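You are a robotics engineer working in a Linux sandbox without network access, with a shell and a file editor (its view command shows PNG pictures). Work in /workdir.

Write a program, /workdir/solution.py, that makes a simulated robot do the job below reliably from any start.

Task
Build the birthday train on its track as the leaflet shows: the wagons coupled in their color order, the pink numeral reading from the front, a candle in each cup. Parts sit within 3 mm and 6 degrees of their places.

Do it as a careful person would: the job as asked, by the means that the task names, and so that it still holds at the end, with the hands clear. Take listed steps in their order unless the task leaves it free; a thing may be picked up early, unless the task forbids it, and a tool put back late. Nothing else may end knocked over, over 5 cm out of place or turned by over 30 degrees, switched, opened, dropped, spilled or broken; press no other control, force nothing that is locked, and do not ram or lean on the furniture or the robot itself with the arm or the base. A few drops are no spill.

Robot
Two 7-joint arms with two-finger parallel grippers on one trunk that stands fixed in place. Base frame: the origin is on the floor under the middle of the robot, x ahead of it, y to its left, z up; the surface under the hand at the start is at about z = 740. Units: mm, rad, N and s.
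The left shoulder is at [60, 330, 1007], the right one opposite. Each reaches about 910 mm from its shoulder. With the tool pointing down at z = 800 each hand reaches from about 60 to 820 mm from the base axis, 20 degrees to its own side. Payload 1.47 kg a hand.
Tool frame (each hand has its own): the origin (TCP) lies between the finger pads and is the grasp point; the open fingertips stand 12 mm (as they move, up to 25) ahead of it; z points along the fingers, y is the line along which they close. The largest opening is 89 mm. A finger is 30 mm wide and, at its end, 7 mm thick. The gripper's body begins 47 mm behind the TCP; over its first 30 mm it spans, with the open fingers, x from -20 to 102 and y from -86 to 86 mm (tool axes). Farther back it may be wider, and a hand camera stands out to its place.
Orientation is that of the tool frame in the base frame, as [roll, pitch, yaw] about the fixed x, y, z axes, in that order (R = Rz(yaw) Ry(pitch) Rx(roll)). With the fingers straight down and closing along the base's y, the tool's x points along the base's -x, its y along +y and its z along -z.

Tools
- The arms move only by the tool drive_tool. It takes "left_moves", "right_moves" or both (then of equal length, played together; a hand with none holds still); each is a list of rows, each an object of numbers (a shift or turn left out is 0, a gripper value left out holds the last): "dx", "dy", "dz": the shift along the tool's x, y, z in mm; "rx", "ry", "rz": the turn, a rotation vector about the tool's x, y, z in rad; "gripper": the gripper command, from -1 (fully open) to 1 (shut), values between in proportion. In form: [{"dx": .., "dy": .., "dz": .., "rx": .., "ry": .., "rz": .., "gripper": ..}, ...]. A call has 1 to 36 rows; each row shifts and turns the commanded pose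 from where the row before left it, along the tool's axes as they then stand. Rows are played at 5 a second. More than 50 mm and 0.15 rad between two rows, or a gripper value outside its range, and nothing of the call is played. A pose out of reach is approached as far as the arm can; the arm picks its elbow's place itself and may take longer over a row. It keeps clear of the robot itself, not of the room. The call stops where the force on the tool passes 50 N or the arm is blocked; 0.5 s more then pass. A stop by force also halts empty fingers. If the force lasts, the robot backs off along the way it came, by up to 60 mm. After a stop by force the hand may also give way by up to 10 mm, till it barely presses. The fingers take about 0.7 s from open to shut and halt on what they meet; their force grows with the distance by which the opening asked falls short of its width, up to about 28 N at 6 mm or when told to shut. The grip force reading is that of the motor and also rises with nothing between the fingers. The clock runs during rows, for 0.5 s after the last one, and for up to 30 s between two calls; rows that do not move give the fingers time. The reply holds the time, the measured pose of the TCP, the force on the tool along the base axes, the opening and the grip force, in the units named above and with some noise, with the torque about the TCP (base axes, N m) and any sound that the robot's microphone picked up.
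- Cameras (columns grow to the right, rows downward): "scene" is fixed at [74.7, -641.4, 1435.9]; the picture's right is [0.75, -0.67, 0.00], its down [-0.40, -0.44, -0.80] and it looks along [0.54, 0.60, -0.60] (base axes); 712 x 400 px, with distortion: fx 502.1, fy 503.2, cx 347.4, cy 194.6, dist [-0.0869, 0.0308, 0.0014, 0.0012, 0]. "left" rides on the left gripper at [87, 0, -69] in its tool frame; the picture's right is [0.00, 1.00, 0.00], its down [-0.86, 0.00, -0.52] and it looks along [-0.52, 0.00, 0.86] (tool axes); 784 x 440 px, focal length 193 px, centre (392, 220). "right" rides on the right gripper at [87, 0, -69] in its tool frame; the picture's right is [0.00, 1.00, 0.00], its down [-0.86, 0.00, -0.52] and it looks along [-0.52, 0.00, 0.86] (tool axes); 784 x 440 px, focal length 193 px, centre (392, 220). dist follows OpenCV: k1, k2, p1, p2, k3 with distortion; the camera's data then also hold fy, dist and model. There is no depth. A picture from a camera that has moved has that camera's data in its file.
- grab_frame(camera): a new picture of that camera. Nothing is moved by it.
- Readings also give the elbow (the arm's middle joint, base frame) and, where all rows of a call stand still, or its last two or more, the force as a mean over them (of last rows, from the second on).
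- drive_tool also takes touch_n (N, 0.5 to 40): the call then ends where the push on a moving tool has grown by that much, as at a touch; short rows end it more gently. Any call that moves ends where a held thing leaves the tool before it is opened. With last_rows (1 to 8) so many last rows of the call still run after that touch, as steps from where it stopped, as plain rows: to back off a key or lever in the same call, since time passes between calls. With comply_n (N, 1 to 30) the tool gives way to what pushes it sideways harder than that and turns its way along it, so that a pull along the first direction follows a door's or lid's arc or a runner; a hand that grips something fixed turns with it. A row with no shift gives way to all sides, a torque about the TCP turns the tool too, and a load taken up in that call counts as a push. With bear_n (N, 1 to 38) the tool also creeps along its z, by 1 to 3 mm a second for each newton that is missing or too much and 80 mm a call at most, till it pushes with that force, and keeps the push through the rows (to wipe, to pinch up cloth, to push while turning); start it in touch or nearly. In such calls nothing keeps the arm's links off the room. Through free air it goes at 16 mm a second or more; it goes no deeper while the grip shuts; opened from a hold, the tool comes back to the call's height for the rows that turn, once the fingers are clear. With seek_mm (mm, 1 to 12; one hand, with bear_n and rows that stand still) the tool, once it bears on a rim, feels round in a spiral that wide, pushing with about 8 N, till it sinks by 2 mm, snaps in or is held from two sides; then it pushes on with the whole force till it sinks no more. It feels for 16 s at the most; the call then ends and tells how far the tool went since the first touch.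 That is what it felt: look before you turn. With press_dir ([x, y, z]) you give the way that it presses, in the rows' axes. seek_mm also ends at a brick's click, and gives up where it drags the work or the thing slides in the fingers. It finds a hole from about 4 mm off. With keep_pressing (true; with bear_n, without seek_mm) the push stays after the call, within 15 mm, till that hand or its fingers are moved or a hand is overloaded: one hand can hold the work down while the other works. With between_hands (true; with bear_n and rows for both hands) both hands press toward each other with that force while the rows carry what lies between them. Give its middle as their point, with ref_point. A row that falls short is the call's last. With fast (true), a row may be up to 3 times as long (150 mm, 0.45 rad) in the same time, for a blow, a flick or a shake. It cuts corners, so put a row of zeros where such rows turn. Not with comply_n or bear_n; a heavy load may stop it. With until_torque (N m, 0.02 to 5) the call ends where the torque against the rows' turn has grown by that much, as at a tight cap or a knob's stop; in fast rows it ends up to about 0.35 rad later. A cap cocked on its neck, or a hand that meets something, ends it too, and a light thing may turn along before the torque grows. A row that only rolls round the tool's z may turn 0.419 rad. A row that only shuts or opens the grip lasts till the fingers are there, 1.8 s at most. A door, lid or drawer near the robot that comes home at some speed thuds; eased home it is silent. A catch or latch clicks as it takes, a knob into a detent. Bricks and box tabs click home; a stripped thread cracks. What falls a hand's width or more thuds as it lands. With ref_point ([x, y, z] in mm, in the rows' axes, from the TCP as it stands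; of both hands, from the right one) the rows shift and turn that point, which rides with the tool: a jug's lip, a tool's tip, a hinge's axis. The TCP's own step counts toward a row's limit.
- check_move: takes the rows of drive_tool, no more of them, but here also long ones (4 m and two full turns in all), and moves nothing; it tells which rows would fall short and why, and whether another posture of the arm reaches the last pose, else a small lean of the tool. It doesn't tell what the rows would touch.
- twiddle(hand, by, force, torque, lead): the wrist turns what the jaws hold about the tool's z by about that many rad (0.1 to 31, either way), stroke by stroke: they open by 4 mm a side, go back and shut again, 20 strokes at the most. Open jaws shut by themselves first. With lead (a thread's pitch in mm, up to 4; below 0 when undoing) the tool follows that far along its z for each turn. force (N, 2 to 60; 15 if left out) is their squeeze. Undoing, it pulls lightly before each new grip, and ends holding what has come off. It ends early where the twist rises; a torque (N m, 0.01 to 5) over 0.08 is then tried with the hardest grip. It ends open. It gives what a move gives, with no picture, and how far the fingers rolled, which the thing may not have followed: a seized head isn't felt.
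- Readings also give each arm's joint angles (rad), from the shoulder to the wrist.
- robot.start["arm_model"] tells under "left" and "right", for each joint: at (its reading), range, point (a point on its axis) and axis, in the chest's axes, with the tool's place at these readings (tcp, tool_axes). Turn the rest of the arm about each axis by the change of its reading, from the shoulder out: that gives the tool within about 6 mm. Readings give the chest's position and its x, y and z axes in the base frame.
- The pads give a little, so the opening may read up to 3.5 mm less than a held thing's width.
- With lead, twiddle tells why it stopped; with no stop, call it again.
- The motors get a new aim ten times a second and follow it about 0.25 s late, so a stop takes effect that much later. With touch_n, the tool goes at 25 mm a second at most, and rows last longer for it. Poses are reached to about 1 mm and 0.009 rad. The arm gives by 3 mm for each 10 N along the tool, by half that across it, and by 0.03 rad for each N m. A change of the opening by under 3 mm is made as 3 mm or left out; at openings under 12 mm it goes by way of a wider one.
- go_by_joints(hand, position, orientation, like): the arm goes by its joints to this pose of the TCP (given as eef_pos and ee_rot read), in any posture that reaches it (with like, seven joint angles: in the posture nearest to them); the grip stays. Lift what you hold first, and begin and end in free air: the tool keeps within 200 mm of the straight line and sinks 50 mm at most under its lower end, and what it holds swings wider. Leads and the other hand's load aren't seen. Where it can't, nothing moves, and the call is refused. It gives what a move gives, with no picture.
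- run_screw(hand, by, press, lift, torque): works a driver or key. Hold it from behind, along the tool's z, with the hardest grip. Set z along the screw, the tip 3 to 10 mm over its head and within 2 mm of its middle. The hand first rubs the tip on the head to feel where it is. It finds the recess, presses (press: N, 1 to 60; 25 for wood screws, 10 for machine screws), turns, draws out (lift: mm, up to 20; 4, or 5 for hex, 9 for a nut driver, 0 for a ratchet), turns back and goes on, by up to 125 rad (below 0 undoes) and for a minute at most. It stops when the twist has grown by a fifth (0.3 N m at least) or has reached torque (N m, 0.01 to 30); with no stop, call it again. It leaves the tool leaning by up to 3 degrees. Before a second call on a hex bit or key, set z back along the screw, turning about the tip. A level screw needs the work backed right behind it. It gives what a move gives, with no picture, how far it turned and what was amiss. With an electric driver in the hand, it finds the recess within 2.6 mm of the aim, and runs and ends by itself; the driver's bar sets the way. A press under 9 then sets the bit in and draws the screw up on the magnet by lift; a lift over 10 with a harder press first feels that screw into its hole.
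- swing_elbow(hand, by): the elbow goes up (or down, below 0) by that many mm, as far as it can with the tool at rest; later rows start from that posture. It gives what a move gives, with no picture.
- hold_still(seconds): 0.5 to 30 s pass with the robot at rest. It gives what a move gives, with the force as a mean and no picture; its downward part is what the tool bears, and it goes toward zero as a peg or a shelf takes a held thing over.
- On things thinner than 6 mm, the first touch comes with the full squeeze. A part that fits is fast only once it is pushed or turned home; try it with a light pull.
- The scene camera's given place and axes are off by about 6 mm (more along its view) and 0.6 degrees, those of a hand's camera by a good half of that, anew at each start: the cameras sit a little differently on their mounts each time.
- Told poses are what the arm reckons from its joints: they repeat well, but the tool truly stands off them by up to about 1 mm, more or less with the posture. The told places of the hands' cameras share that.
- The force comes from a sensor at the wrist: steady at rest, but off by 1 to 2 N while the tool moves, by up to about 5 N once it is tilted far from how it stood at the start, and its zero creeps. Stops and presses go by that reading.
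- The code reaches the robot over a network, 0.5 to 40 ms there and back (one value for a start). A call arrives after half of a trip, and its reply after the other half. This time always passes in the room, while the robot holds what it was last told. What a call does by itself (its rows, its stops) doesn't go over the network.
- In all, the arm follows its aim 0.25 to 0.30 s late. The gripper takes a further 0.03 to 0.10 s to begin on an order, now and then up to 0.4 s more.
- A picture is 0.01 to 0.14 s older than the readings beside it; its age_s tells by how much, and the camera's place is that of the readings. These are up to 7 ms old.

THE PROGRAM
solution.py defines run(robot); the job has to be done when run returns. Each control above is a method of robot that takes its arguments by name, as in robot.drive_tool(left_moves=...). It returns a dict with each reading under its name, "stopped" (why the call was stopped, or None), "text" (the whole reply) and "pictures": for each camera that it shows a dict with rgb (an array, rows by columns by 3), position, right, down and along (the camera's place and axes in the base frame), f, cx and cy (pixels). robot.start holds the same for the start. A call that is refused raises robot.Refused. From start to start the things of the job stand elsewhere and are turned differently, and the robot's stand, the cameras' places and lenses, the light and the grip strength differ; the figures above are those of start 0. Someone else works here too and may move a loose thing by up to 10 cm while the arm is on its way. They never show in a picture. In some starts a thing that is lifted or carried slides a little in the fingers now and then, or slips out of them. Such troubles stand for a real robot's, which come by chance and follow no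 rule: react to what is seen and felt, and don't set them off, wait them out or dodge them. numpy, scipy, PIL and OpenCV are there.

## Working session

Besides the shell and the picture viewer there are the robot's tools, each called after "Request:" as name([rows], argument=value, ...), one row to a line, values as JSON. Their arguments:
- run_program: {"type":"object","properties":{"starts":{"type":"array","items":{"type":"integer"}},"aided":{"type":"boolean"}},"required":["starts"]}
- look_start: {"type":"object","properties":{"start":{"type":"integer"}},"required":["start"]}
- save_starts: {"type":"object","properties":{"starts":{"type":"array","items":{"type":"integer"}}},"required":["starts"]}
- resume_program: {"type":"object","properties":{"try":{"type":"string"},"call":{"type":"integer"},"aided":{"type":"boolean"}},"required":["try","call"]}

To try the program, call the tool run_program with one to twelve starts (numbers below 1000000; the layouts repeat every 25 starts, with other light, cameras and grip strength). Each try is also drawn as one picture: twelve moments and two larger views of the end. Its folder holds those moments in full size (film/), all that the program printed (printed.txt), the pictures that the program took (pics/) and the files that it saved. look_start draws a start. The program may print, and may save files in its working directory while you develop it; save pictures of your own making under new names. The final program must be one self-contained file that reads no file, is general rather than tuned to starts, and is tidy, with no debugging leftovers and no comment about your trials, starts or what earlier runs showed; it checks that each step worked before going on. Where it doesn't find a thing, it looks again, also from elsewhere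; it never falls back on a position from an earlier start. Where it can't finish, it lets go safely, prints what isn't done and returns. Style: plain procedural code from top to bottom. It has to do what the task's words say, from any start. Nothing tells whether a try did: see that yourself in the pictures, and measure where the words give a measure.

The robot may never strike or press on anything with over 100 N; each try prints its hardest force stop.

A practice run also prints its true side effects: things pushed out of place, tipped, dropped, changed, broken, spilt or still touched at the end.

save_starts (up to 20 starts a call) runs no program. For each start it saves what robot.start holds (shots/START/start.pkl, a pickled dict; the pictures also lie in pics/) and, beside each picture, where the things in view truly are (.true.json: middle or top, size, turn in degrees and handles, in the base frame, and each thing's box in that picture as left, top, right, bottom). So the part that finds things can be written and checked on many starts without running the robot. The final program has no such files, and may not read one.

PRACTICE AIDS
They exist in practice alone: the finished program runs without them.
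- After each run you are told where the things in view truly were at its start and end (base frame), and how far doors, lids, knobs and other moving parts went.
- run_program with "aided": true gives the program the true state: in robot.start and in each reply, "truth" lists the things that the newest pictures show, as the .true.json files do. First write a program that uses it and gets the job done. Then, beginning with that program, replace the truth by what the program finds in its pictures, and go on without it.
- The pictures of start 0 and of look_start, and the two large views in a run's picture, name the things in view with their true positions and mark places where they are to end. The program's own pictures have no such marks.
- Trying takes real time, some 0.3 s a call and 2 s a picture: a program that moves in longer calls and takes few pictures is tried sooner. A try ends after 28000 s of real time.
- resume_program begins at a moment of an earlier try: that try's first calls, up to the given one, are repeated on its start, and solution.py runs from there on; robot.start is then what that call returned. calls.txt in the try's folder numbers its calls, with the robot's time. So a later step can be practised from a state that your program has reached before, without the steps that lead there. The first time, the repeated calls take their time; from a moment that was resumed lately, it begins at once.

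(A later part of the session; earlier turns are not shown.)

```bash
cd /workdir && cat src/j_handle* && cat mk.sh trace_tail.py replay.py end_tail.py
```

```text
# ---------------------------------------------------------------- picking up and setting down

# How far over its seat a part first meets the rim, peg or pin that takes it.
ENTRY = {'boiler': 8, 'cab': 14, 'stack': 10.5, 'numeral': 8, 'cup': 8, 'candle': 15,
         **dict.fromkeys(WAGONS, 10.2)}
# Where to try when it doesn't go in: along and across the camera's line of sight.
TAPS = [(0, 0), (0, 0), (0.6, 0), (-0.6, 0), (0, 0.5), (0, -0.5), (0, 0), (1.1, 0), (-1.1, 0), (0.6, 0.6),
        (-0.6, -0.6), (0.6, -0.6), (-0.6, 0.6), (0, 1), (0, -1), (1.7, 0), (-1.7, 0), (0, 0), (1.2, 0.8),
        (-1.2, -0.8), (1.2, -0.8), (-1.2, 0.8), (2.5, 0), (-2.5, 0)]
# How far the hand strays away from its shoulder on the way down.
DRIFT = 0.25
# The tool's poses in a wagon's frame at which the pads take its coupling pin.
PIN_WIDTH = 6
PIN_GRASPS = np.array([frame(58.5, 0, 17.5, 0, lean) @ frame(yaw=flip, roll=180) @ frame(z=-fingertip(PIN_WIDTH))
                       for lean in (0, 20, 35) for flip in (0, 180)])


def lose(world, thing, reason):
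    doubt(world, thing)
    raise Setback(reason)


def inspect(world, thing, view):
    """Fits the part to a view from close above, and gives up the plan if it isn't as expected."""
    kind, before = thing['kind'], thing['pose']
    upright = before[2, 2] > 0.999
    spread = (3, 3, 0.7, 0.05, 0.05, 4) if upright and thing['parent'] is None else (2.5, 2.5, 1, 3, 3, 3)
    if not refresh(world, thing, [view], spread):
        lose(world, thing, 'it is no longer there')
    if kind in (*WAGONS, 'boiler') and upright:
        others = shapes_of(known_things(world, thing))
        this_way, other_way = (fit([view], kind, thing['pose'] @ frame(yaw=yaw), spread, others)[1] for yaw in (0, 180))
        if other_way > this_way + 0.04:
            lose(world, thing, 'it points the other way')


def pick_up(world, thing, plan):
    kind, hand, width = thing['kind'], plan['hand'], plan['width']
    maps = obstacle_maps(world, thing)
    take = thing['pose'] @ plan['approach']
    opening = next((width + spare for spare in (26, 18)
                    if clearance(world, maps, hand, take[None], width, width + spare)[0] > 1.2), width + SLACK)
    travel(world, hand, raised(take, HOVER))
    set_gap(world, hand, opening)
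    views = [look(world, hand)]
    inspect(world, thing, views[0])

    take = thing['pose'] @ plan['approach']
    move(world, hand, raised(take, HOVER - 12))
    touched = lower(world, hand, HOVER - 12, 4, 5)
    if touched and world['aim'][hand][2, 3] - take[2, 3] > 3:
        world['banned'].append((hand, take))
        lose(world, thing, 'the fingers met something on the way down')
    if touched:
        move(world, hand, raised(world['aim'][hand], 1.5))
    views.append(look(world, hand))
    before = thing['pose']
    tilt = 0.05 if before[2, 2] > 0.999 else 2
    confirmed = refresh(world, thing, views[1:], (2, 2, 0.3, tilt, tilt, 2))
    if not confirmed or apart(kind, thing['pose'], before)[0] > 3.5:
        lose(world, thing, 'it was moved')
    refresh(world, thing, views, (1, 1, 0.7, tilt, tilt, 1.5))
    take = thing['pose'] @ plan['approach']
    take = raised(take, world['aim'][hand][2, 3] - take[2, 3])
    if length((take - world['aim'][hand])[:3, 3]) > 0.8 or length(turn_between(take, world['aim'][hand])) > 0.02:
        move(world, hand, take)

    set_gap(world, hand, 0)
    if plan['leg'] == 'rough':
        world['banned'].append((hand, take))
        width = np.clip(finger_gap(world, hand) + 1, 10, width)
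    if not width - 4 < finger_gap(world, hand) < width + 2.5:
        world['banned'].append((hand, take))
        set_gap(world, hand, opening)
        lose(world, thing, 'the fingers closed on something else')
    in_hand, planned = inverse(tool_pose(world, hand)) @ thing['pose'], inverse(plan['grasp'])
    pivot = carry(in_hand, GRIPS[kind][0][2])
    if kind != 'boiler':
        in_hand = turned(in_hand, turn_between(in_hand, planned) * [1, 0, 1], pivot)
    centring = (carry(planned, GRIPS[kind][0][2]) - pivot)[1]
    world['held'] = dict(thing=thing, hand=hand, width=width, pose=shifted(in_hand, (0, centring, 0)))
    thing.update(pose=None, parent=None, step=None)


def check_grip(world, view):
    """Measures how the part sits in the fingers: as it was, sagged under its weight, or slid some other way."""
    held = world['held']
    kind, tool = held['thing']['kind'], view['tool']
    believed, others = tool @ held['pose'], shapes_of(known_things(world))
    pads = level_frame(carry(tool, (0, 0, fingertip(held['width']) - 6)), tool)
    roll = 4 if kind in ('boiler', 'cab') else 1
    results = []
    for sag, spread, penalty in ((0, (0.3, 0.3, 0.3, roll / 2, 0.5, 0.5), 0), (4, (0.5, 0.3, 3.5, roll, 3, 0.5), 0.08),
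                                 (0, (2.5, 0.4, 4, roll, 8, 0.7), 0.35)):
        pose, quality = fit([view], kind, raised(believed, -sag), spread, others, pads)
        results.append((quality - penalty, pose))
    held['pose'] = inverse(tool) @ nearest_alike(kind, best_first(results)[0][1], believed)


def hold_at(world, pose):
    """The tool pose that puts the held part at this pose."""
    return pose @ inverse(world['held']['pose'])


def height_left(world, target):
    held = world['held']
    return (tool_pose(world, held['hand']) @ held['pose'] - target)[2, 3]


def let_go(world):
    held = world['held']
    hand, thing = held['hand'], held['thing']
    thing['pose'] = tool_pose(world, hand) @ held['pose']
    world['held'] = None
    set_gap(world, hand, held['width'] + SLACK)
    attempt(move, world, hand, raised(world['aim'][hand], HOVER), 12)


def set_down(world, target, margin=8):
    """Sets the held part on the table, feeling its way down from margin over it."""
    hand, thing = world['held']['hand'], world['held']['thing']
    travel(world, hand, hold_at(world, raised(target, margin + 6)))
    check_grip(world, look(world, hand))
    move(world, hand, hold_at(world, raised(target, margin)))
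    lower(world, hand, margin + 12, 1.5, 3)
    let_go(world)
    thing['pose'] = target
    if target[2, 2] < 0.999:
        doubt(world, thing)


def put_away(world):
    """Sets the held part down on the nearest free spot that suits the present grasp."""
    held = world['held']
    hand, kind = held['hand'], held['thing']['kind']
    maps, now = obstacle_maps(world), world['aim'][hand] @ held['pose']
    places = [(alike, cost + length(turn_between(alike, now)) / 3)
              for place, cost in stopovers(world, maps, kind, now, now) for alike in look_alikes(kind, place)]
    tools = np.array([hold_at(world, place) for place, _ in places]).reshape(-1, 4, 4)
    costs = tool_costs(world, maps, hand, tools, np.full(len(tools), held['width'])) + [cost for _, cost in places]
    for index in np.argsort(costs)[:10]:
        if np.isfinite(costs[index]) and in_reach(world, hand, [raised(tools[index], HOVER), tools[index]]):
            set_down(world, places[index][0], 35)
            return doubt(world, held['thing'])
    put_down_here(world)


def put_down_here(world):
    """Lowers the held part onto whatever is below, and lets go."""
    hand, thing = world['held']['hand'], world['held']['thing']
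    lower(world, hand, world['aim'][hand][2, 3] - TABLE, 3, 3)
    thing['lead'] = world['aim'][hand][:3, 3]
    let_go(world)


def feel_in(world, step, planned):
    """Brings the held part over its place, and feels it in.

    A part that keeps stopping deep in its seat is home as well: it has slid a little in the fingers.
    """
    hand, kind = world['held']['hand'], step['kind']
    entry, support, deep_stops = ENTRY[kind], support_of(world, step), 0
    inward = DRIFT * unit(world['shoulder'][hand][:2] - planned[:2, 3])

    def aim_by_eye():
        view = look(world, hand)
        if not refresh(world, support, [view]):
            world['train_in_doubt'] = True
            raise Setback('its place is not as expected')
        check_grip(world, view)
        return nearest_alike(kind, place_of(world, step), planned)

    travel(world, hand, hold_at(world, raised(planned, entry + 16)))
    target = aim_by_eye()
    for count, (along, across) in enumerate(TAPS):
        if count % 6 == 0:
            move(world, hand, hold_at(world, raised(target, entry + 6)))
            target = aim_by_eye()
        move(world, hand, hold_at(world, shifted(target, (*inward, entry + 3))) @ frame(along, across))
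        lower(world, hand, entry + 7, 1.5, 3)
        if 2.5 < height_left(world, target) < entry - 2:
            lower(world, hand, height_left(world, target) + 3, 1.5, 8)
        deep_stops += height_left(world, target) < entry / 2
        if height_left(world, target) < 2.5 or deep_stops == 4:
            return
        move(world, hand, raised(world['aim'][hand], entry + 3 - height_left(world, target)))
    raise Setback('it does not go in')


def strays(world, wagon):
    """How far a wagon and each part on it stand behind and beside their ideal places."""
    return np.array([carry(inverse(ideal_place(world, part['step'])), middle_of(part['kind'], part['pose']))
                     - SHAPES[part['kind']]['middle'] for part in with_load(world, wagon)])[:, :2]


def true_up(world, wagon):
    """Rolls the last wagon to its place by its pin, first to and fro by a coupling's play to centre the next one."""
    maps, widths = obstacle_maps(world, wagon), np.full(len(PIN_GRASPS), PIN_WIDTH)
    behind, beside = strays(world, wagon).mean(0)
    tools = wagon['pose'] @ frame(y=-beside) @ PIN_GRASPS
    options = [(-cost, hand, tool) for hand in HANDS
               for cost, tool in zip(tool_costs(world, maps, hand, tools, widths), tools) if np.isfinite(cost)]
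    for _, hand, tool in best_first(options):
        use_hand(world, hand)
        if in_reach(world, hand, [raised(tool, HOVER), tool]):
            break
    else:
        raise Setback('its pin is out of reach')
    travel(world, hand, raised(tool, HOVER))
    set_gap(world, hand, PIN_WIDTH + SLACK)
    if not lower(world, hand, HOVER, 4, 5):
        set_gap(world, hand, 0)
        rearward = wagon['pose'][:3, 0]
        goal = tool_pose(world, hand)[:3, 3] @ rearward - behind
        for beyond in (PLAY, -PLAY, 0, 0):
            left = goal + beyond - tool_pose(world, hand)[:3, 3] @ rearward
            attempt(move, world, hand, shifted(world['aim'][hand], left * rearward))
        set_gap(world, hand, PIN_WIDTH + SLACK)
    move(world, hand, raised(world['aim'][hand], HOVER), 12)
#!/bin/bash
# mk.sh [final]
cd /workdir
cat src/*.py > cur.py
if [ "$1" = final ]; then cp cur.py solution.py; else cat cur.py trace_tail.py > solution.py; fi
python3 -m py_compile solution.py && wc -l solution.py


# ================= development tracing (not part of the final program) =================
import pickle as _pickle, time as _time, traceback as _tb
_LOG = open('trace.txt', 'w'); _W = {}; _VIEWS = []; _FITS = []; _TRUTH = {}
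_NAME = {'train track': 'track', 'engine boiler': 'boiler', 'smoke stack': 'stack', 'engine cab': 'cab', 'purple wagon': 'purple',
         'blue wagon': 'blue', 'orange wagon': 'orange', 'number four': 'numeral', 'candle cup': 'cup', 'birthday candle': 'candle'}
def _T(*a):
    print('%7.1f' % _W.get('clock', 0), *a, file=_LOG, flush=True)
def _P(p):
    if p is None: return 'None'
    e = Rotation.from_matrix(p[:3, :3]).as_euler('xyz', degrees=True)
    return '(%.1f %.1f %.1f | y%.1f p%.1f r%.1f)' % (*p[:3, 3], e[2], e[1], e[0])
def _true(kind, pose):
    c = [t for t in _W.get('truth', []) if _NAME.get(t['name']) == kind]
    if not c or pose is None: return ''
    m = carry(pose, {'track': (165, 0, 0), 'boiler': (-2.5, 0, 26.5)}.get(kind, SHAPES[kind]['middle']))
    t = min(c, key=lambda t: length(np.array(t['centre']) - m))
    d = m - t['centre']
    return ' TRUE err(%.1f %.1f %.1f) yaw %s' % (*d, t.get('yaw'))
class _Robot:
    def __init__(s, r): s.r = r; s.start = r.start; s.Refused = r.Refused; s.n = 0; _W['truth'] = r.start.get('truth', [])
    def __getattr__(s, name):
        def call(**k):
            s.n += 1
            try: r = getattr(s.r, name)(**k)
            except s.r.Refused as e:
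                _T('   #%d %s REFUSED %s' % (s.n, name, e)); raise
            _W['clock'] = r.get('clock', _W.get('clock', 0))
            if r.get('truth'): _W['truth'] = r['truth']
            if name == 'drive_tool':
                h = 'left' if 'left_moves' in k else 'right'; rows = k[h + '_moves']
                _T('   #%d %s %d rows %s -> %s gap %.1f F %s %s' % (s.n, h, len(rows), {a: b for a, b in k.items() if 'moves' not in a} or rows[-1].get('gripper', ''),
                   np.round(r[h + '_eef_pos'], 1), r[h + '_finger_gap'], np.round(r[h + '_force'], 1), r['stopped'] or ''),
                   *[l for l in r['text'].split('\n') if 'sound' in l.lower() or 'heard' in l.lower()])
            elif name == 'check_move': _T('   #%d check: %s' % (s.n, r['text'][:150].replace('\n', ' ')))
            elif name == 'go_by_joints': _T('   #%d joints %s %s' % (s.n, k['hand'], np.round(r[k['hand'] + '_joint angles'], 2)), r['stopped'] or '')
            else: _T('   #%d %s' % (s.n, name), k)
            return r
        return call
def _wrap(name, after=None, before=None):
    f = globals()[name]
    def g(*a, **k):
        if before: _T(name, before(*a, **k))
        t = _time.process_time()
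        r = f(*a, **k)
        if after: _T(' ', name, after(r, *a, **k), '[%.1fs]' % (_time.process_time() - t))
        return r
    globals()[name] = g
def _mv(r, picture, tool, mount, gap):
    r['id'] = len(_VIEWS); _VIEWS.append(1)
    ok, png = cv2.imencode('.png', np.asarray(picture['rgb']))
    _pickle.dump(dict(png=png, f=picture['f'], cx=picture['cx'], cy=picture['cy'], tool=tool, mount=mount, gap=gap, truth=_W.get('truth')), open('view%03d.pkl' % r['id'], 'wb'))
    return 'v%d %s' % (r['id'], _P(tool))
_wrap('make_view', _mv)
def _names(others):
    kinds = {id(m): k for k, m in SHAPES.items()}
    return [(kinds[id(m)], p) for m, p in others]
_fit = fit; _depth = [0]
def fit(views, kind, guess, spread, others=(), about=None, blur=0.9):
    r = _fit(views, kind, guess, spread, others, about, blur)
    if not _depth[0]:
        _FITS.append(dict(views=[v['id'] for v in views], kind=kind, guess=guess, spread=spread, others=_names(others), about=about, result=r))
        d = r[0][:3, 3] - guess[:3, 3]
        _T('    fit%d %s v%s q%.2f %s moved(%.1f %.1f %.1f) %.1fdeg%s' % (len(_FITS) - 1, kind, [v['id'] for v in views], r[1], _P(r[0]), *d, np.degrees(length(turn_between(guess, r[0]))), _true(kind, r[0])))
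    return r
_search = search
def search(views, kind, others, allowed, *a, **k):
    _depth[0] += 1; t = _time.process_time()
    r = _search(views, kind, others, allowed, *a, **k)
    _depth[0] -= 1
    _FITS.append(dict(views=[v['id'] for v in views], kind=kind, others=_names(others), result=r))
    _T('    search%d %s v%s [%.1fs]' % (len(_FITS) - 1, kind, [v['id'] for v in views], _time.process_time() - t))
    for s, p in r[:6]: _T('        %.2f %s%s' % (s, _P(p), _true(kind, p)))
    return r
_wrap('calibrate', lambda r, p: 'q%.2f %s' % (r[1], _P(r[0])))
_wrap('plan_transfer', lambda r, w, t, g: '%s %s final=%s w%s take%s give%s' % (t['kind'], r['hand'], r['leg'] == 'last', r['width'], _P(t['pose'] @ r['approach']), _P(r['target'] @ r['grasp'])))
_wrap('work_on', before=lambda w, s: '========== ' + s['name'])
for _n in ('rough_plan', 'pick_up', 'set_down', 'put_away', 'feel_in', 'let_go', 'take_stock', 'look_around', 'find_again', 'recover'):
    _wrap(_n, before=lambda *a, **k: '')
_wrap('lower', lambda r, w, h, *a, **k: '%s %s' % (r, a))
_wrap('height_left', lambda r, *a: '%.1f' % r)
_wrap('sits_right', lambda r, w, t, *a: '%s %s' % (r, np.round(apart(t['kind'], t['pose'], place_of(w, t['step'])), 1)))
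_init = Setback.__init__
def _si(s, *a):
    _T('!!!!! SETBACK', *a); Exception.__init__(s, *a)
Setback.__init__ = _si
_run = run
def run(robot):
    t = _time.time()
    try: _run(_Robot(robot))
    except Exception:
        _T(_tb.format_exc()); print(_tb.format_exc()[-1200:])
    _pickle.dump(_FITS, open('fits.pkl', 'wb'))
    print('clock %.0f real %.0f' % (_W.get('clock', 0), _time.time() - t))
_wrap('strays', lambda r, w, t: '%s %s' % (t['kind'], r.T.round(1).tolist()))
_wrap('true_up', before=lambda *a: '')
"""Offline access to a traced run."""
import pickle, glob
from dev import *
def load_view(run, i):
    d = pickle.load(open(f'/workdir/runs/{run}/view{i:03d}.pkl', 'rb'))
    v = make_view(dict(rgb=cv2.imdecode(d['png'], 1), f=d['f'], cx=d['cx'], cy=d['cy']), d['tool'], d['mount'], d['gap'])
    v['truth'] = d['truth']; v['id'] = i
    return v
def load_fits(run): return pickle.load(open(f'/workdir/runs/{run}/fits.pkl', 'rb'))
def others_of(rec): return [(SHAPES[k], p) for k, p in rec['others']]
def P(p):
    e = Rotation.from_matrix(p[:3, :3]).as_euler('xyz', degrees=True)
    return '(%.1f %.1f %.1f | y%.1f p%.1f r%.1f)' % (*p[:3, 3], e[2], e[1], e[0])
def crop_at(v, X, half=40, size=300, items=(), gain=1.4):
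    """crop round 3D point X (half width in mm), with outlines of items [(kind, pose)]"""
    c = project(v, np.array(X, float)); depth = (np.array(X) - v['pose'][:3, 3]) @ v['pose'][:3, 2]
    s = size / (2 * half * v['f'] / depth)
    M = np.array([[s, 0, size / 2 - s * c[0]], [0, s, size / 2 - s * c[1]]])
    im = cv2.warpAffine(np.clip(v['rgb'][:, :, ::-1] * gain, 0, 255).astype(np.uint8), M, (size, size), flags=cv2.INTER_CUBIC)
    for (k, p), col in zip(items, [(0, 255, 0), (0, 0, 255), (255, 255, 0)] * 9):
        pts = seen_edges(v, SHAPES[k], p, [])[0]
        for q in project(v, pts) @ M[:, :2].T + M[:, 2]: cv2.circle(im, tuple(np.rint(q).astype(int)), 0, col, 2)
    return im

# dev: start from a finished train
def build(world, _build=build):
    if world.setdefault('dev', 0): return _build(world)
    world['dev'] = 1
    for step in world['steps']:
        thing = next(t for t in things_of(world, step['kind']) if t['step'] is None)
        thing.update(pose=place_of(world, step), parent=base_of(world, step), step=step, lead=None)
def begin(world):
    for hand in HANDS: settle_posture(world, hand)
    views = survey(world, SURVEYS[0])
    for kind in FIXTURES: find_fixture(world, things_of(world, kind)[0], views)
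```

View /workdir/runs/029_start2003/film.png

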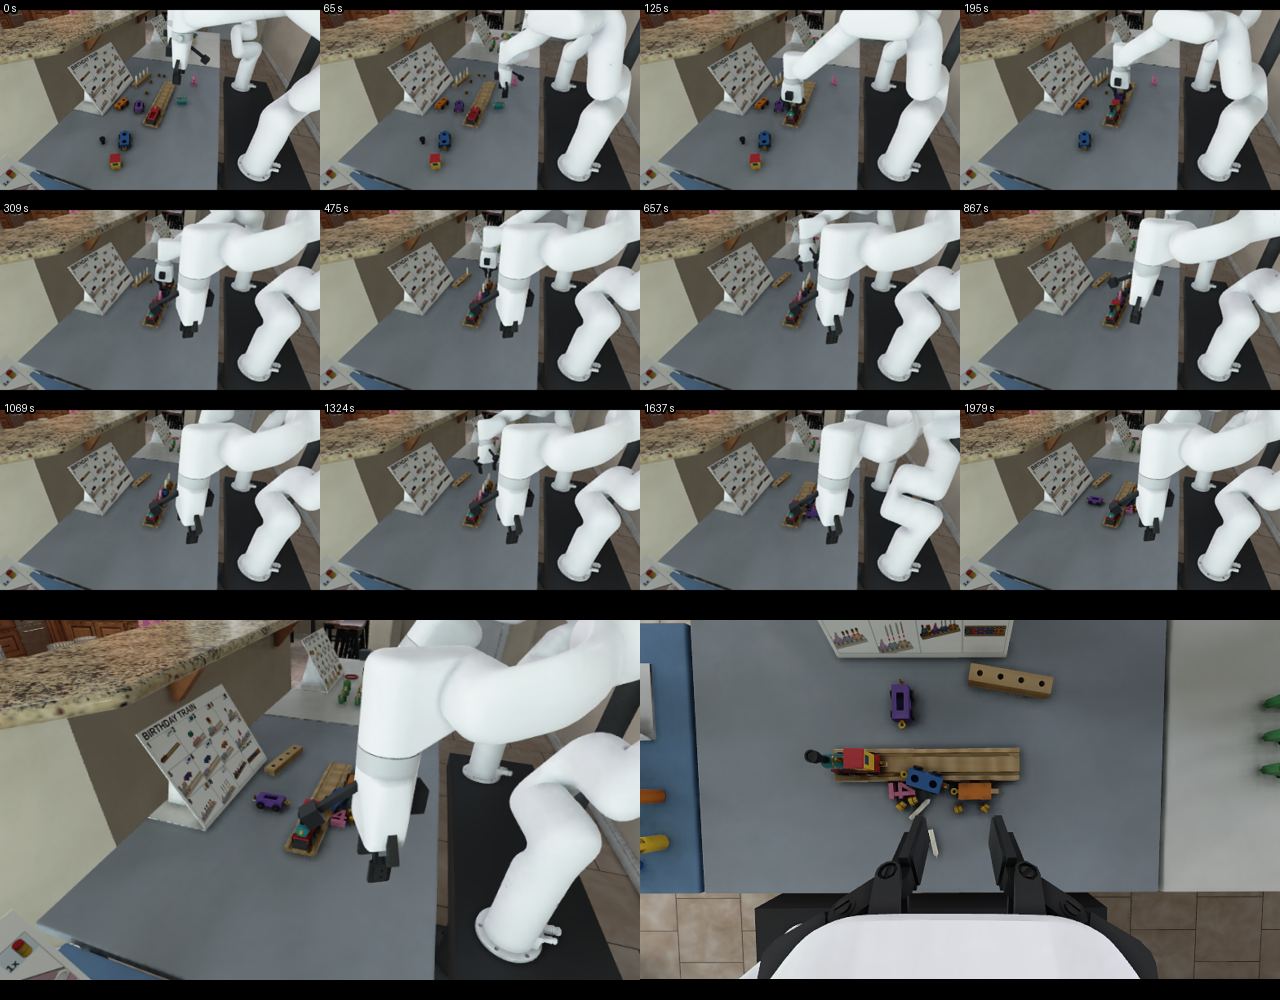

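```bash
cd /workdir && ./mk.sh && cat src/d_search* src/e_room* src/f_motion*
```

```text
1874 solution.py


# ---------------------------------------------------------------- searching for a part

ALIKE = {'gold': ('gold', 'yellow'), 'wood': ('wood', 'gold', 'yellow', 'orange'),
         'yellow': ('yellow', 'gold'), 'orange': ('orange', 'gold', 'red')}


def unexplained(view, colour, others):
    """Pixels that show neither the gripper nor a known thing's piece of about this colour."""
    mask = view['open'].copy()
    for model, pose in others:
        if (carry(pose, model['middle']) - view['pose'][:3, 3]) @ view['pose'][:3, 2] > 30:
            mask &= 1 - silhouette(view, model, pose, 2, ALIKE.get(colour, (colour,)))
    return mask


def blob_places(views, kind, masks, tumbled):
    """Where blobs of about the colour and size of the part's first piece lie.

    That is just over the table, or for a tumbled part at the height on which the views agree.
    """
    colour, corners = SHAPES[kind]['solids'][0]
    sides = np.sort(np.ptp(corners, axis=0))
    coloured = [view['blobs'][colour] & mask for view, mask in zip(views, masks)]
    blurred = [cv2.blur(pixels * np.float32(1), (9, 9)) for pixels in coloured] if tumbled else []
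    heights = range(6, 110, 2) if tumbled else [corners[:, 2].mean() * 0.8]
    places = []
    for view, pixels in zip(views, coloured):
        _, _, stats, centres = cv2.connectedComponentsWithStats(pixels)
        for area, centre in zip(stats[1:, 4], centres[1:]):
            if area < 8:
                continue
            ray = np.array([ray_point(view, centre, TABLE + height) for height in heights])
            support = sum((lookup(blur, project(other, ray))[:, 0] for other, blur in zip(views, blurred)
                           if other is not view), np.zeros(len(ray)))
            place = ray[gaussian_filter1d(support, 3).argmax()]
            sight = place - view['pose'][:3, 3]
            size = area * (sight @ view['pose'][:3, 2]) ** 3 / length(sight) / view['f'] ** 2 / (sides[1] * sides[2])
            if 0.15 < size < 6 and length(sight) < 750 and (support.max() > 0.4 or not tumbled):
                places.append((length(sight) / np.sqrt(min(size, 0.8)), *place))
    kept = []
    for _, *place in sorted(places):
        if all(length(np.subtract(place, other)) > 14 for other in kept):
            kept.append(np.array(place))
    return kept


def window(view, kind, mask, place):
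    """A small copy of the part's colours round a place, with the camera that goes with it."""
    model = SHAPES[kind]
    reach = min(model['radius'], 130) + 24
    cube = place + np.array(list(itertools.product((-reach, reach), (-reach, reach), (-20, 40))))
    pixels = project(view, cube).clip(-60, np.array(mask.shape[::-1]) + 60)
    corner, extent = pixels.min(0), np.maximum(np.ptp(pixels, axis=0), 8)
    zoom = min(1.0, (60 + reach / 2) / extent.max())
    colours = list(dict.fromkeys(colour for colour, _ in model['solids']))
    layers = np.dstack([view['blobs'][colour] & mask for colour in colours[:3]] + [mask]).astype(np.float32)
    if zoom < 0.7:
        layers = cv2.blur(layers, (round(1 / zoom),) * 2)
    size = tuple((extent * zoom).astype(int) + 1)
    layers = cv2.warpAffine(layers, np.column_stack([np.eye(2), -corner]) * zoom, size)
    return dict(pose=view['pose'], f=view['f'] * zoom, centre=(view['centre'] - corner) * zoom,
                colours=colours[:3], layers=layers)


def likeness(patch, kind, pose, slack):
    """How well the shape covers its colours when moved by up to slack mm: (score, share seen, best pose)."""
    model, eye, layers = SHAPES[kind], patch['pose'][:3, 3], patch['layers']
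    labels = np.zeros(layers.shape[:2], np.uint8)
    solids = [(colour, carry(pose, points)) for colour, points in model['solids'] if colour in patch['colours']]
    for colour, points in sorted(solids, key=lambda solid: (solid[0] != 'wood', -length(solid[1].mean(0) - eye))):
        fill(labels, project(patch, points), 1 + patch['colours'].index(colour))
    halo = (cv2.dilate(labels, square(7)) > 0) & (labels == 0)
    stencil = [(labels == i + 1) - 0.7 * halo * (i == 0 or colour != 'black')
               for i, colour in enumerate(patch['colours'])]
    middle = carry(pose, model['solids'][0][1]).mean(0)
    margin = int(np.clip(slack * patch['f'] / length(middle - eye), 1, 14))
    padded = cv2.copyMakeBorder(layers, margin, margin, margin, margin, cv2.BORDER_CONSTANT)
    hits = cv2.matchTemplate(padded, np.dstack(stencil + [-0.3 * (labels > 0)]).astype(np.float32), cv2.TM_CCORR)
    row, column = np.unravel_index(hits.argmax(), hits.shape)
    seen = (padded[row:row + labels.shape[0], column:column + labels.shape[1], -1] * (labels > 0)).sum()
    moved = ray_point(patch, project(patch, middle) + [column - margin, row - margin], middle[2])
    whole = max((labels > 0).sum(), 1)
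    return (hits.max() + 0.3 * seen) / max(seen, 0.75 * whole), seen / whole, shifted(pose, moved - middle)


def resting_poses(kind, place):
    """For each way to rest on the table, the part's poses at this place."""
    return [[resting(kind, rest, yaw, *place[:2]) for yaw in distinct_yaws(kind, rest, 15)] for rest in RESTS[kind]]


def tumbled_poses(kind, place):
    """The part turned every way round this place."""
    poses = np.tile(np.eye(4), (300 if kind in ROUND else 500 if kind == 'cab' else 1600, 1, 1))
    poses[:, :3, :3] = Rotation.from_quat(RANDOM[-len(poses):, :4]).as_matrix()
    return frame(*place) @ poses @ frame(*-SHAPES[kind]['solids'][0][1].mean(0))


def buried(kind, pose, others):
    """The share of the part that would lie in the table or inside other things."""
    points = carry(pose, np.vstack([(2 * corners + corners.mean(0)) / 3 for _, corners in SHAPES[kind]['solids']]))
    depths = [depth_in(model, carry(inverse(other), points)) for model, other in others]
    return (np.max([TABLE - points[:, 2], *depths], 0) > 0.5).mean()


def best_pose(views, masks, kind, place, others, tumbled):
    """The score and pose of the best match for the part at about this place."""
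    def merit(index):
        ring = place + SHAPES[kind]['solids'][0][1].std(0).max() * RANDOM[-60:, :3] * [1, 1, 0.5]
        return lookup(views[index]['open'], project(views[index], ring)).mean() ** 3 / length(
            place - views[index]['pose'][:3, 3])

    def cover(pose, slack):
        matches = [likeness(patch, kind, pose, slack) for patch in patches]
        return np.average([match[0] for match in matches], weights=[match[1] ** 2 + 1e-3 for match in matches])

    ranked = sorted(range(len(views)), key=merit, reverse=True)
    chosen = [index for index in ranked[:3] if merit(index) > 0.5 * merit(ranked[0])]
    if not chosen:
        return 0.0, None
    patches = [window(views[index], kind, masks[index], place) for index in chosen]
    leaders = []
    for poses in [tumbled_poses(kind, place)] if tumbled else resting_poses(kind, place):
        shortlist = best_first([likeness(patches[0], kind, pose, 20) for pose in poses])[:80 if tumbled else 5]
        leaders += best_first([(cover(pose, 6), pose) for _, _, pose in shortlist])[:8 if tumbled else 2]
    results = [(0.0, None)]
    for rough, pose in leaders:
        if rough > max(best_first(leaders)[0][0] - 0.2, 0.15):
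            upright = pose[2, 2] > 0.999 and not tumbled
            tilt = 0.05 if upright else 6
            for spread in [(4, 4, 4, 12, 12, 12)] * tumbled + [(3, 3, 0.7 if upright else 1.7, tilt, tilt, 7)]:
                pose, quality = fit([views[index] for index in chosen], kind, pose, spread, others)
            score = 0.5 * cover(pose, 2) + 0.5 * quality + 0.03 * upright - 0.02 * tumbled
            results.append((score - 0.8 * buried(kind, pose, others) * (kind not in FIXTURES), pose))
    return best_first(results)[0]


def best_first(results):
    return sorted(results, key=lambda result: -result[0])


def search(views, kind, others, allowed, tumbled=False):
    """Scores and poses, best first, of the parts of this kind that the views show where allowed(place) holds."""
    masks = [unexplained(view, SHAPES[kind]['solids'][0][0], others) for view in views]
    places = [place for place in blob_places(views, kind, masks, tumbled) if allowed(place)]
    found = []
    for score, pose in best_first([best_pose(views, masks, kind, place, others, tumbled) for place in places]):
        if score > 0.25 and all(length(middle_of(kind, pose) - middle_of(kind, other)) > 20 for _, other in found):
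            found.append((score, pose))
    return found


# ---------------------------------------------------------------- what stands in the way
# Maps hold heights over the table in cells of 1 mm: rows along x, columns along y.

MAP_SIZE = (1152, 1600)
MAP_CORNER = np.array([0.0, -800.0])


def cells(points):
    index = (np.asarray(points)[..., :2] - MAP_CORNER).astype(int)
    return index[..., 0].clip(0, MAP_SIZE[0] - 1), index[..., 1].clip(0, MAP_SIZE[1] - 1)


def heights_of(things):
    heights = np.zeros(MAP_SIZE, np.uint8)
    solids = [carry(thing['pose'], points) for thing in things for _, points in SHAPES[thing['kind']]['solids']]
    for points in sorted(solids, key=lambda solid: solid[:, 2].max()):
        fill(heights, (points[:, :2] - MAP_CORNER)[:, ::-1], max(1, round(points[:, 2].max() - TABLE)))
    return heights


def bare_table(views):
    """The cells that these views show as bare table top."""
    x, y = np.mgrid[2:MAP_SIZE[0]:4, 2:MAP_SIZE[1]:4] + MAP_CORNER[:, None, None]
    grid = np.dstack([x, y, np.full(x.shape, TABLE)])
    bare = np.zeros(x.shape, np.uint8)
    for view in views:
        near = length(grid - view['pose'][:3, 3]) < 750
        bare |= lookup(view['colours']['table'] & view['open'], project(view, grid)) & near
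    bare = cv2.morphologyEx(cv2.medianBlur(bare, 3), cv2.MORPH_OPEN, square(5))
    _, labels, stats, _ = cv2.connectedComponentsWithStats(bare, connectivity=4)
    largest = (labels == 1 + stats[1:, 4].argmax()) if len(stats) > 1 else bare
    return np.kron(largest, square(4)).astype(np.uint8)


def surroundings(bare, things):
    """Heights for the large areas that aren't the table: the leaning leaflet and all beyond the edges."""
    known = bare | (cv2.dilate(heights_of(things), square(21)) > 0)
    foreign = cv2.morphologyEx(1 - known, cv2.MORPH_OPEN, square(91)) > 0
    rows = np.arange(MAP_SIZE[0])[:, None]
    last_table = np.maximum.accumulate(np.where(foreign, -1, rows), axis=0)
    heights = np.where(last_table < 0, 1, np.minimum(1.8 * (rows - last_table), 255))
    heights[:, (~foreign).sum(0) < 300] = 255
    return heights.astype(np.uint8)


def obstacle_maps(world, leave_out=None):
    """The heights of everything, widened for the fingers, for the hand's body and for the wrist."""
    heights = np.maximum(world['surroundings'], heights_of(known_things(world, leave_out)))
    return {name: cv2.dilate(heights, square(size)) for name, size in (('fingers', 5), ('body', 17), ('wrist', 101))}


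def known_things(world, leave_out=None):
    return [thing for thing in world['things'] if thing['pose'] is not None and thing is not leave_out]


def shapes_of(things):
    return [(SHAPES[thing['kind']], thing['pose']) for thing in things]


def box_points(xs, ys, zs, spacing):
    """Points all over a box's surface."""
    axes = [np.linspace(lo, hi, int(np.ceil(abs(hi - lo) / spacing)) + 1) for lo, hi in (xs, ys, zs)]
    points = np.array(list(itertools.product(*axes)))
    return points[((points == points.min(0)) | (points == points.max(0))).any(1)]


@functools.lru_cache(maxsize=None)
def box_round(kind):
    points = SHAPES[kind]['points']
    return box_points(*zip(points.min(0), points.max(0)), 12)


@functools.lru_cache(maxsize=None)
def hand_points(width, opening):
    """Points on the fingers, as they sweep between width and opening, and on the rest of the hand."""
    tip, inner, outer = fingertip(max(width, 18)), width / 2 + 1.5, opening / 2
    fingers = np.vstack([box_points((-15.5, 15.5), (inner, outer + 7.4), (tip - 13, tip), 6.5),
                         box_points((-15.5, 15.5), (inner, outer + 7.4), (tip - 42, tip - 23), 16),
                         box_points((-8, 8), (outer + 14, outer + 14), (tip - 35, tip - 11), 8)])
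    links = np.vstack([box_points((-14, 14), (outer + out, outer + out), (tip - back, tip - back), 14)
                       for out, back in ((17, 38), (29, 50), (42, 62), (42, 76))])
    body = np.vstack([links, links * [1, -1, 1], box_points((-24, 24), (-48, 48), (-79, -47), 16),
                      box_points((-40, 40), (-50, 50), (-130, -90), 25),
                      box_points((54, 102), (-30, 30), (-79, -47), 16)])
    return np.vstack([fingers, fingers * [1, -1, 1]]), body


def posture(shoulder, tools):
    """For the elbow-up arm: its stretch, the wrist's twist and bend, and points along wrist and forearm."""
    along = tools[:, :3, 2]
    hub = wrist = tools[:, :3, 3] - 247 * along
    for _ in range(3):
        arm = wrist - shoulder
        stretch = length(arm)
        fold = np.arccos(np.clip((stretch ** 2 + 351 ** 2 - 298 ** 2) / (2 * 351 * stretch), -1, 1))
        slope = np.arcsin(arm[:, 2] / stretch) - fold - 0.22
        forearm = np.column_stack([unit(arm[:, :2]) * np.cos(slope)[:, None], np.sin(slope)])
        offset = unit(forearm - (forearm * along).sum(1)[:, None] * along)
        wrist = hub - 76 * offset
    twist = -np.arctan2((offset * tools[:, :3, 1]).sum(1), (offset * tools[:, :3, 0]).sum(1))
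    bend = np.arccos((forearm * along).sum(1).clip(-1, 1))
    return length(wrist - shoulder), twist, bend, np.stack([hub, hub + 80 * along, wrist, wrist - 90 * forearm], 1)


def height_over(heights, tools, points):
    points = points @ tools[:, :3, :3].transpose(0, 2, 1) + tools[:, None, :3, 3]
    return (points[..., 2] - heights[cells(points)]).min(1) - TABLE


def clearance(world, maps, hand, tools, width, opening):
    """How far the hand could sink from each of these poses before it meets something."""
    fingers, body = hand_points(round(width), round(opening))
    arm = posture(world['shoulder'][hand], tools)[3]
    return np.min([height_over(maps['fingers'], tools, fingers), height_over(maps['body'], tools, body) - 4,
                   (arm[..., 2] - maps['wrist'][cells(arm)]).min(1) - TABLE - 62], 0)


# ---------------------------------------------------------------- moving the arms

RESTING_JOINTS = [0, -0.5, 0, 2.4, 0, 1.25, 0]


def hand_pose(x, y, z, heading, lean=0.0):
    """The tool pointing down with its camera toward heading, the fingers leaning that way by lean."""
    return frame(x, y, z, heading, -lean, 180)


def raised(pose, height):
    return shifted(pose, (0, 0, height))


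def tool_pose(world, hand):
    roll, pitch, yaw = np.degrees(world['state'][hand + '_ee_rot'])
    return frame(*world['state'][hand + '_eef_pos'], yaw, pitch, roll)


def finger_gap(world, hand):
    return world['state'][hand + '_finger_gap']


def wrist_twist(world, hand):
    model = world['robot'].start['arm_model'][hand]
    return world['state'][hand + '_joint angles'][6] * np.sign(np.dot(model['axis'][6], model['tool_axes'][2]))


def glide(world, hand, start, end, step, turn_step, twist=None):
    """Evenly spaced poses from start to end, turning the way round that the wrist allows."""
    if twist is None:
        twist = wrist_twist(world, hand)
    axis = np.cross(start[:3, 2], end[:3, 2])
    swing = unit(axis) * np.arctan2(length(axis), start[:3, 2] @ end[:3, 2])
    rest = inverse(turned(start, swing, start[:3, 3])) @ end
    spin = np.arctan2(rest[1, 0], rest[0, 0])
    wanted = posture(world['shoulder'][hand], end[None])[1][0] - twist
    if abs(spin) > 0.5 or length(end[:3, 3] - start[:3, 3]) > 150:
        spin += 2 * np.pi * np.round((wanted - spin) / (2 * np.pi))
    shift = end[:3, 3] - start[:3, 3]
    count = int(np.ceil(max(length(shift) / step, np.hypot(spin, length(swing)) / turn_step, 1e-3)))
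    return np.array([shifted(turned(start, swing * t, start[:3, 3]), shift * t) @ frame(yaw=np.degrees(spin * t))
                     for t in np.linspace(0, 1, count + 1)])


def rows_through(poses):
    steps = [inverse(before) @ after for before, after in zip(poses, poses[1:])]
    return [dict(zip(('dx', 'dy', 'dz', 'rx', 'ry', 'rz'), map(float, [*step[:3, 3], *turn_between(np.eye(4), step)])))
            for step in steps]


def play(world, hand, rows, **options):
    """Plays rows, and tells why they were stopped, if they were. Notices when the held part is gone."""
    for first in range(0, len(rows), 36):
        world['state'] = world['robot'].drive_tool(**{hand + '_moves': rows[first:first + 36]}, **options)
        if world['state']['stopped']:
            break
    held = world['held']
    if held and held['hand'] == hand and finger_gap(world, hand) < held['width'] - 5:
        world['state'] = world['robot'].hold_still(seconds=1)
        world['aim'][hand] = tool_pose(world, hand)
        if finger_gap(world, hand) > 4:
            held['width'] = finger_gap(world, hand) + 1
            raise Setback('it has turned in the fingers')
        held['thing']['lead'] = world['aim'][hand][:3, 3]
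        world['held'] = None
        raise Setback('it slipped out of the fingers')
    return world['state']['stopped']


def follow(world, hand, poses):
    """Goes through the poses, the first of which is the present aim, and lets the arm settle."""
    stopped = play(world, hand, rows_through([*poses, poses[-1]]))
    if not stopped and length((tool_pose(world, hand) - poses[-1])[:3, 3]) > 1.8:
        stopped = play(world, hand, rows_through([poses[-1]] * 3))
    tool = tool_pose(world, hand)
    miss = (tool - poses[-1])[:3, 3]
    trust = 0.25 if length(miss) < 2 and not stopped else 1.0
    turn = turn_between(poses[-1], tool)
    world['aim'][hand] = shifted(turned(poses[-1], trust * turn, poses[-1][:3, 3]), trust * miss)
    if stopped or length(miss) > 8:
        raise Setback('the arm fell short' + (f' ({stopped})' if stopped else ''))


def move(world, hand, pose, step=20.0):
    follow(world, hand, glide(world, hand, world['aim'][hand], pose, step, 0.1))


def lower(world, hand, depth, step, force):
    """Goes straight down by depth, or until the push reaches force. Tells whether it touched."""
    start = world['aim'][hand]
    poses = glide(world, hand, start, raised(start, -depth), step, 0.1)
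    touched = play(world, hand, rows_through(poses), touch_n=force)
    world['aim'][hand] = raised(start, tool_pose(world, hand)[2, 3] - start[2, 3] if touched else -depth)
    return bool(touched)


def set_gap(world, hand, gap):
    play(world, hand, [{'gripper': float(np.clip(1 - gap / 44.4, -1, 1))}])


def travel(world, hand, end):
    """Goes to end over everything in the way, and no higher than needed."""
    held, start = world['held'], world['aim'][hand]
    maps = obstacle_maps(world, held and held['thing'])
    fine = glide(world, hand, start, end, 8, 0.03)
    gap = finger_gap(world, hand)
    room = clearance(world, maps, hand, fine, gap, gap) - (8 if held else 20)
    if held:
        load = carry(held['pose'], box_round(held['thing']['kind']))
        room = np.minimum(room, height_over(maps['body'], fine, load) - 12)
    needed = fine[:, 2, 3] + np.maximum(-room, 0)
    needed = np.minimum(np.maximum.accumulate(needed), np.maximum.accumulate(needed[::-1])[::-1])
    corners = [*range(0, len(fine) - 1, 4), len(fine) - 1]
    way = [raised(fine[i], needed[max(i - 4, 0):i + 5].max() - fine[i, 2, 3]) for i in corners]
    poses = [start]
    for corner in [way[0], way[0], *way, way[-1], end]:
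        poses += list(glide(world, hand, poses[-1], corner, 30 if held else 45, 0.14)[1:])
    follow(world, hand, poses)


def in_reach(world, hand, stops):
    """Whether the robot says that the hand can go through these poses, from where it is now."""
    poses, twist = [world['aim'][hand]], None
    for stop in stops:
        poses += list(glide(world, hand, poses[-1], stop, 250, 1.0, twist)[1:])
        twist = posture(world['shoulder'][hand], stop[None])[1][0]
    try:
        return 'fall short' not in world['robot'].check_move(**{hand + '_moves': rows_through(poses)})['text']
    except world['robot'].Refused:
        return False


def home(world, hand):
    x, y, _ = world['shoulder'][hand]
    return hand_pose(x + 280, y + 130 * HANDS[hand], TABLE + 260, 25 * HANDS[hand])


def settle_posture(world, hand):
    """Takes the empty hand home by its joints, elbow up and wrist in mid range. Begin in free air."""
    pose = home(world, hand)
    try:
        world['state'] = world['robot'].go_by_joints(
            hand=hand, position=pose[:3, 3].tolist(), like=RESTING_JOINTS,
            orientation=Rotation.from_matrix(pose[:3, :3]).as_euler('xyz').tolist())
    except world['robot'].Refused:
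        return False
    world['aim'][hand] = tool_pose(world, hand)
    return True


def park(world, hand):
    if length((world['aim'][hand] - home(world, hand))[:3, 3]) > 10:
        if not attempt(travel, world, hand, home(world, hand)):
            attempt(move, world, hand, raised(world['aim'][hand], max(0, TABLE + 200 - world['aim'][hand][2, 3])))
        if world['aim'][hand][2, 3] > TABLE + 180:
            settle_posture(world, hand)


def use_hand(world, hand):
    park(world, 'left' if hand == 'right' else 'right')


def look(world, hand):
    picture = world['robot'].grab_frame(camera=hand)['pictures'][hand]
    return make_view(picture, tool_pose(world, hand), world['mount'][hand], round(finger_gap(world, hand)))
```

Request:
run_program(starts=[2003], aided=true)

```text
start 2003: the program ran to its end; ended at 650 s after 383 calls; force stops 0; side effects: none; picture: runs/031_start2003/film.png
truly, at the start (base frame, mm): train track middle [535.0, 0.0, 768.0], turned -90.0 degrees; engine boiler middle [421.0, -14.0, 767.0], turned -159.0 degrees; smoke stack middle [702.0, 394.0, 755.0], turned -114.0 degrees; engine cab middle [592.0, 479.0, 763.0], turned 26.0 degrees; purple wagon middle [639.0, 109.0, 755.0], turned -72.0 degrees; blue wagon middle [610.0, 360.0, 755.0], turned -66.0 degrees; orange wagon middle [744.0, 113.0, 755.0], turned -100.0 degrees; number four middle [377.0, -260.0, 772.0], turned -25.0 degrees; candle cup middle [651.0, -51.0, 750.0], turned -68.0 degrees; birthday candle middle [751.0, -129.0, 781.0], turned -100.0 degrees; candle cup middle [669.0, -193.0, 750.0], turned 69.0 degrees; birthday candle middle [742.0, -178.0, 781.0], turned -100.0 degrees; candle cup middle [644.0, -309.0, 750.0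], turned -88.0 degrees; birthday candle middle [733.0, -228.0, 781.0], turned -100.0 degrees; candle cup middle [601.0, -305.0, 750.0], turned 166.0 degrees; birthday candle middle [724.0, -277.0, 781.0], turned -100.0 degrees
truly, at the end (base frame, mm): train track middle [535.0, 0.0, 768.0], turned -90.0 degrees; engine boiler middle [535.0, 186.0, 801.0], turned -90.0 degrees; smoke stack middle [535.0, 200.0, 832.0], turned 172.0 degrees; engine cab middle [534.0, 133.0, 805.0], turned 0.0 degrees; purple wagon middle [535.0, 51.0, 767.0], turned -90.0 degrees; blue wagon middle [535.0, -51.0, 767.0], turned -91.0 degrees; orange wagon middle [535.0, -154.0, 767.0], turned -89.0 degrees; number four middle [535.0, 50.0, 806.0], turned -90.0 degrees; candle cup middle [535.0, -30.0, 784.0], turned -144.0 degrees; birthday candle middle [535.0, -31.0, 814.0], turned -45.0 degrees; candle cup middle [535.0, -75.0, 784.0], turned -142.0 degrees; birthday candle middle [535.0, -75.0, 814.0], turned -31.0 degrees; candle cup middle [535.0, -177.0, 784.0], turned -66.0 degrees; birthday candle middle [535.0, -132.0, 814.0], turned -179.0 degrees; candle cup middle [535.0, -132.0, 784.0], turned 113.0 degrees; birthday candle middle [535.0, -177.0, 814.0], turned -179.0 degrees
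cab: it slipped out of the fingers
The train is built.
clock 650 real 927
```

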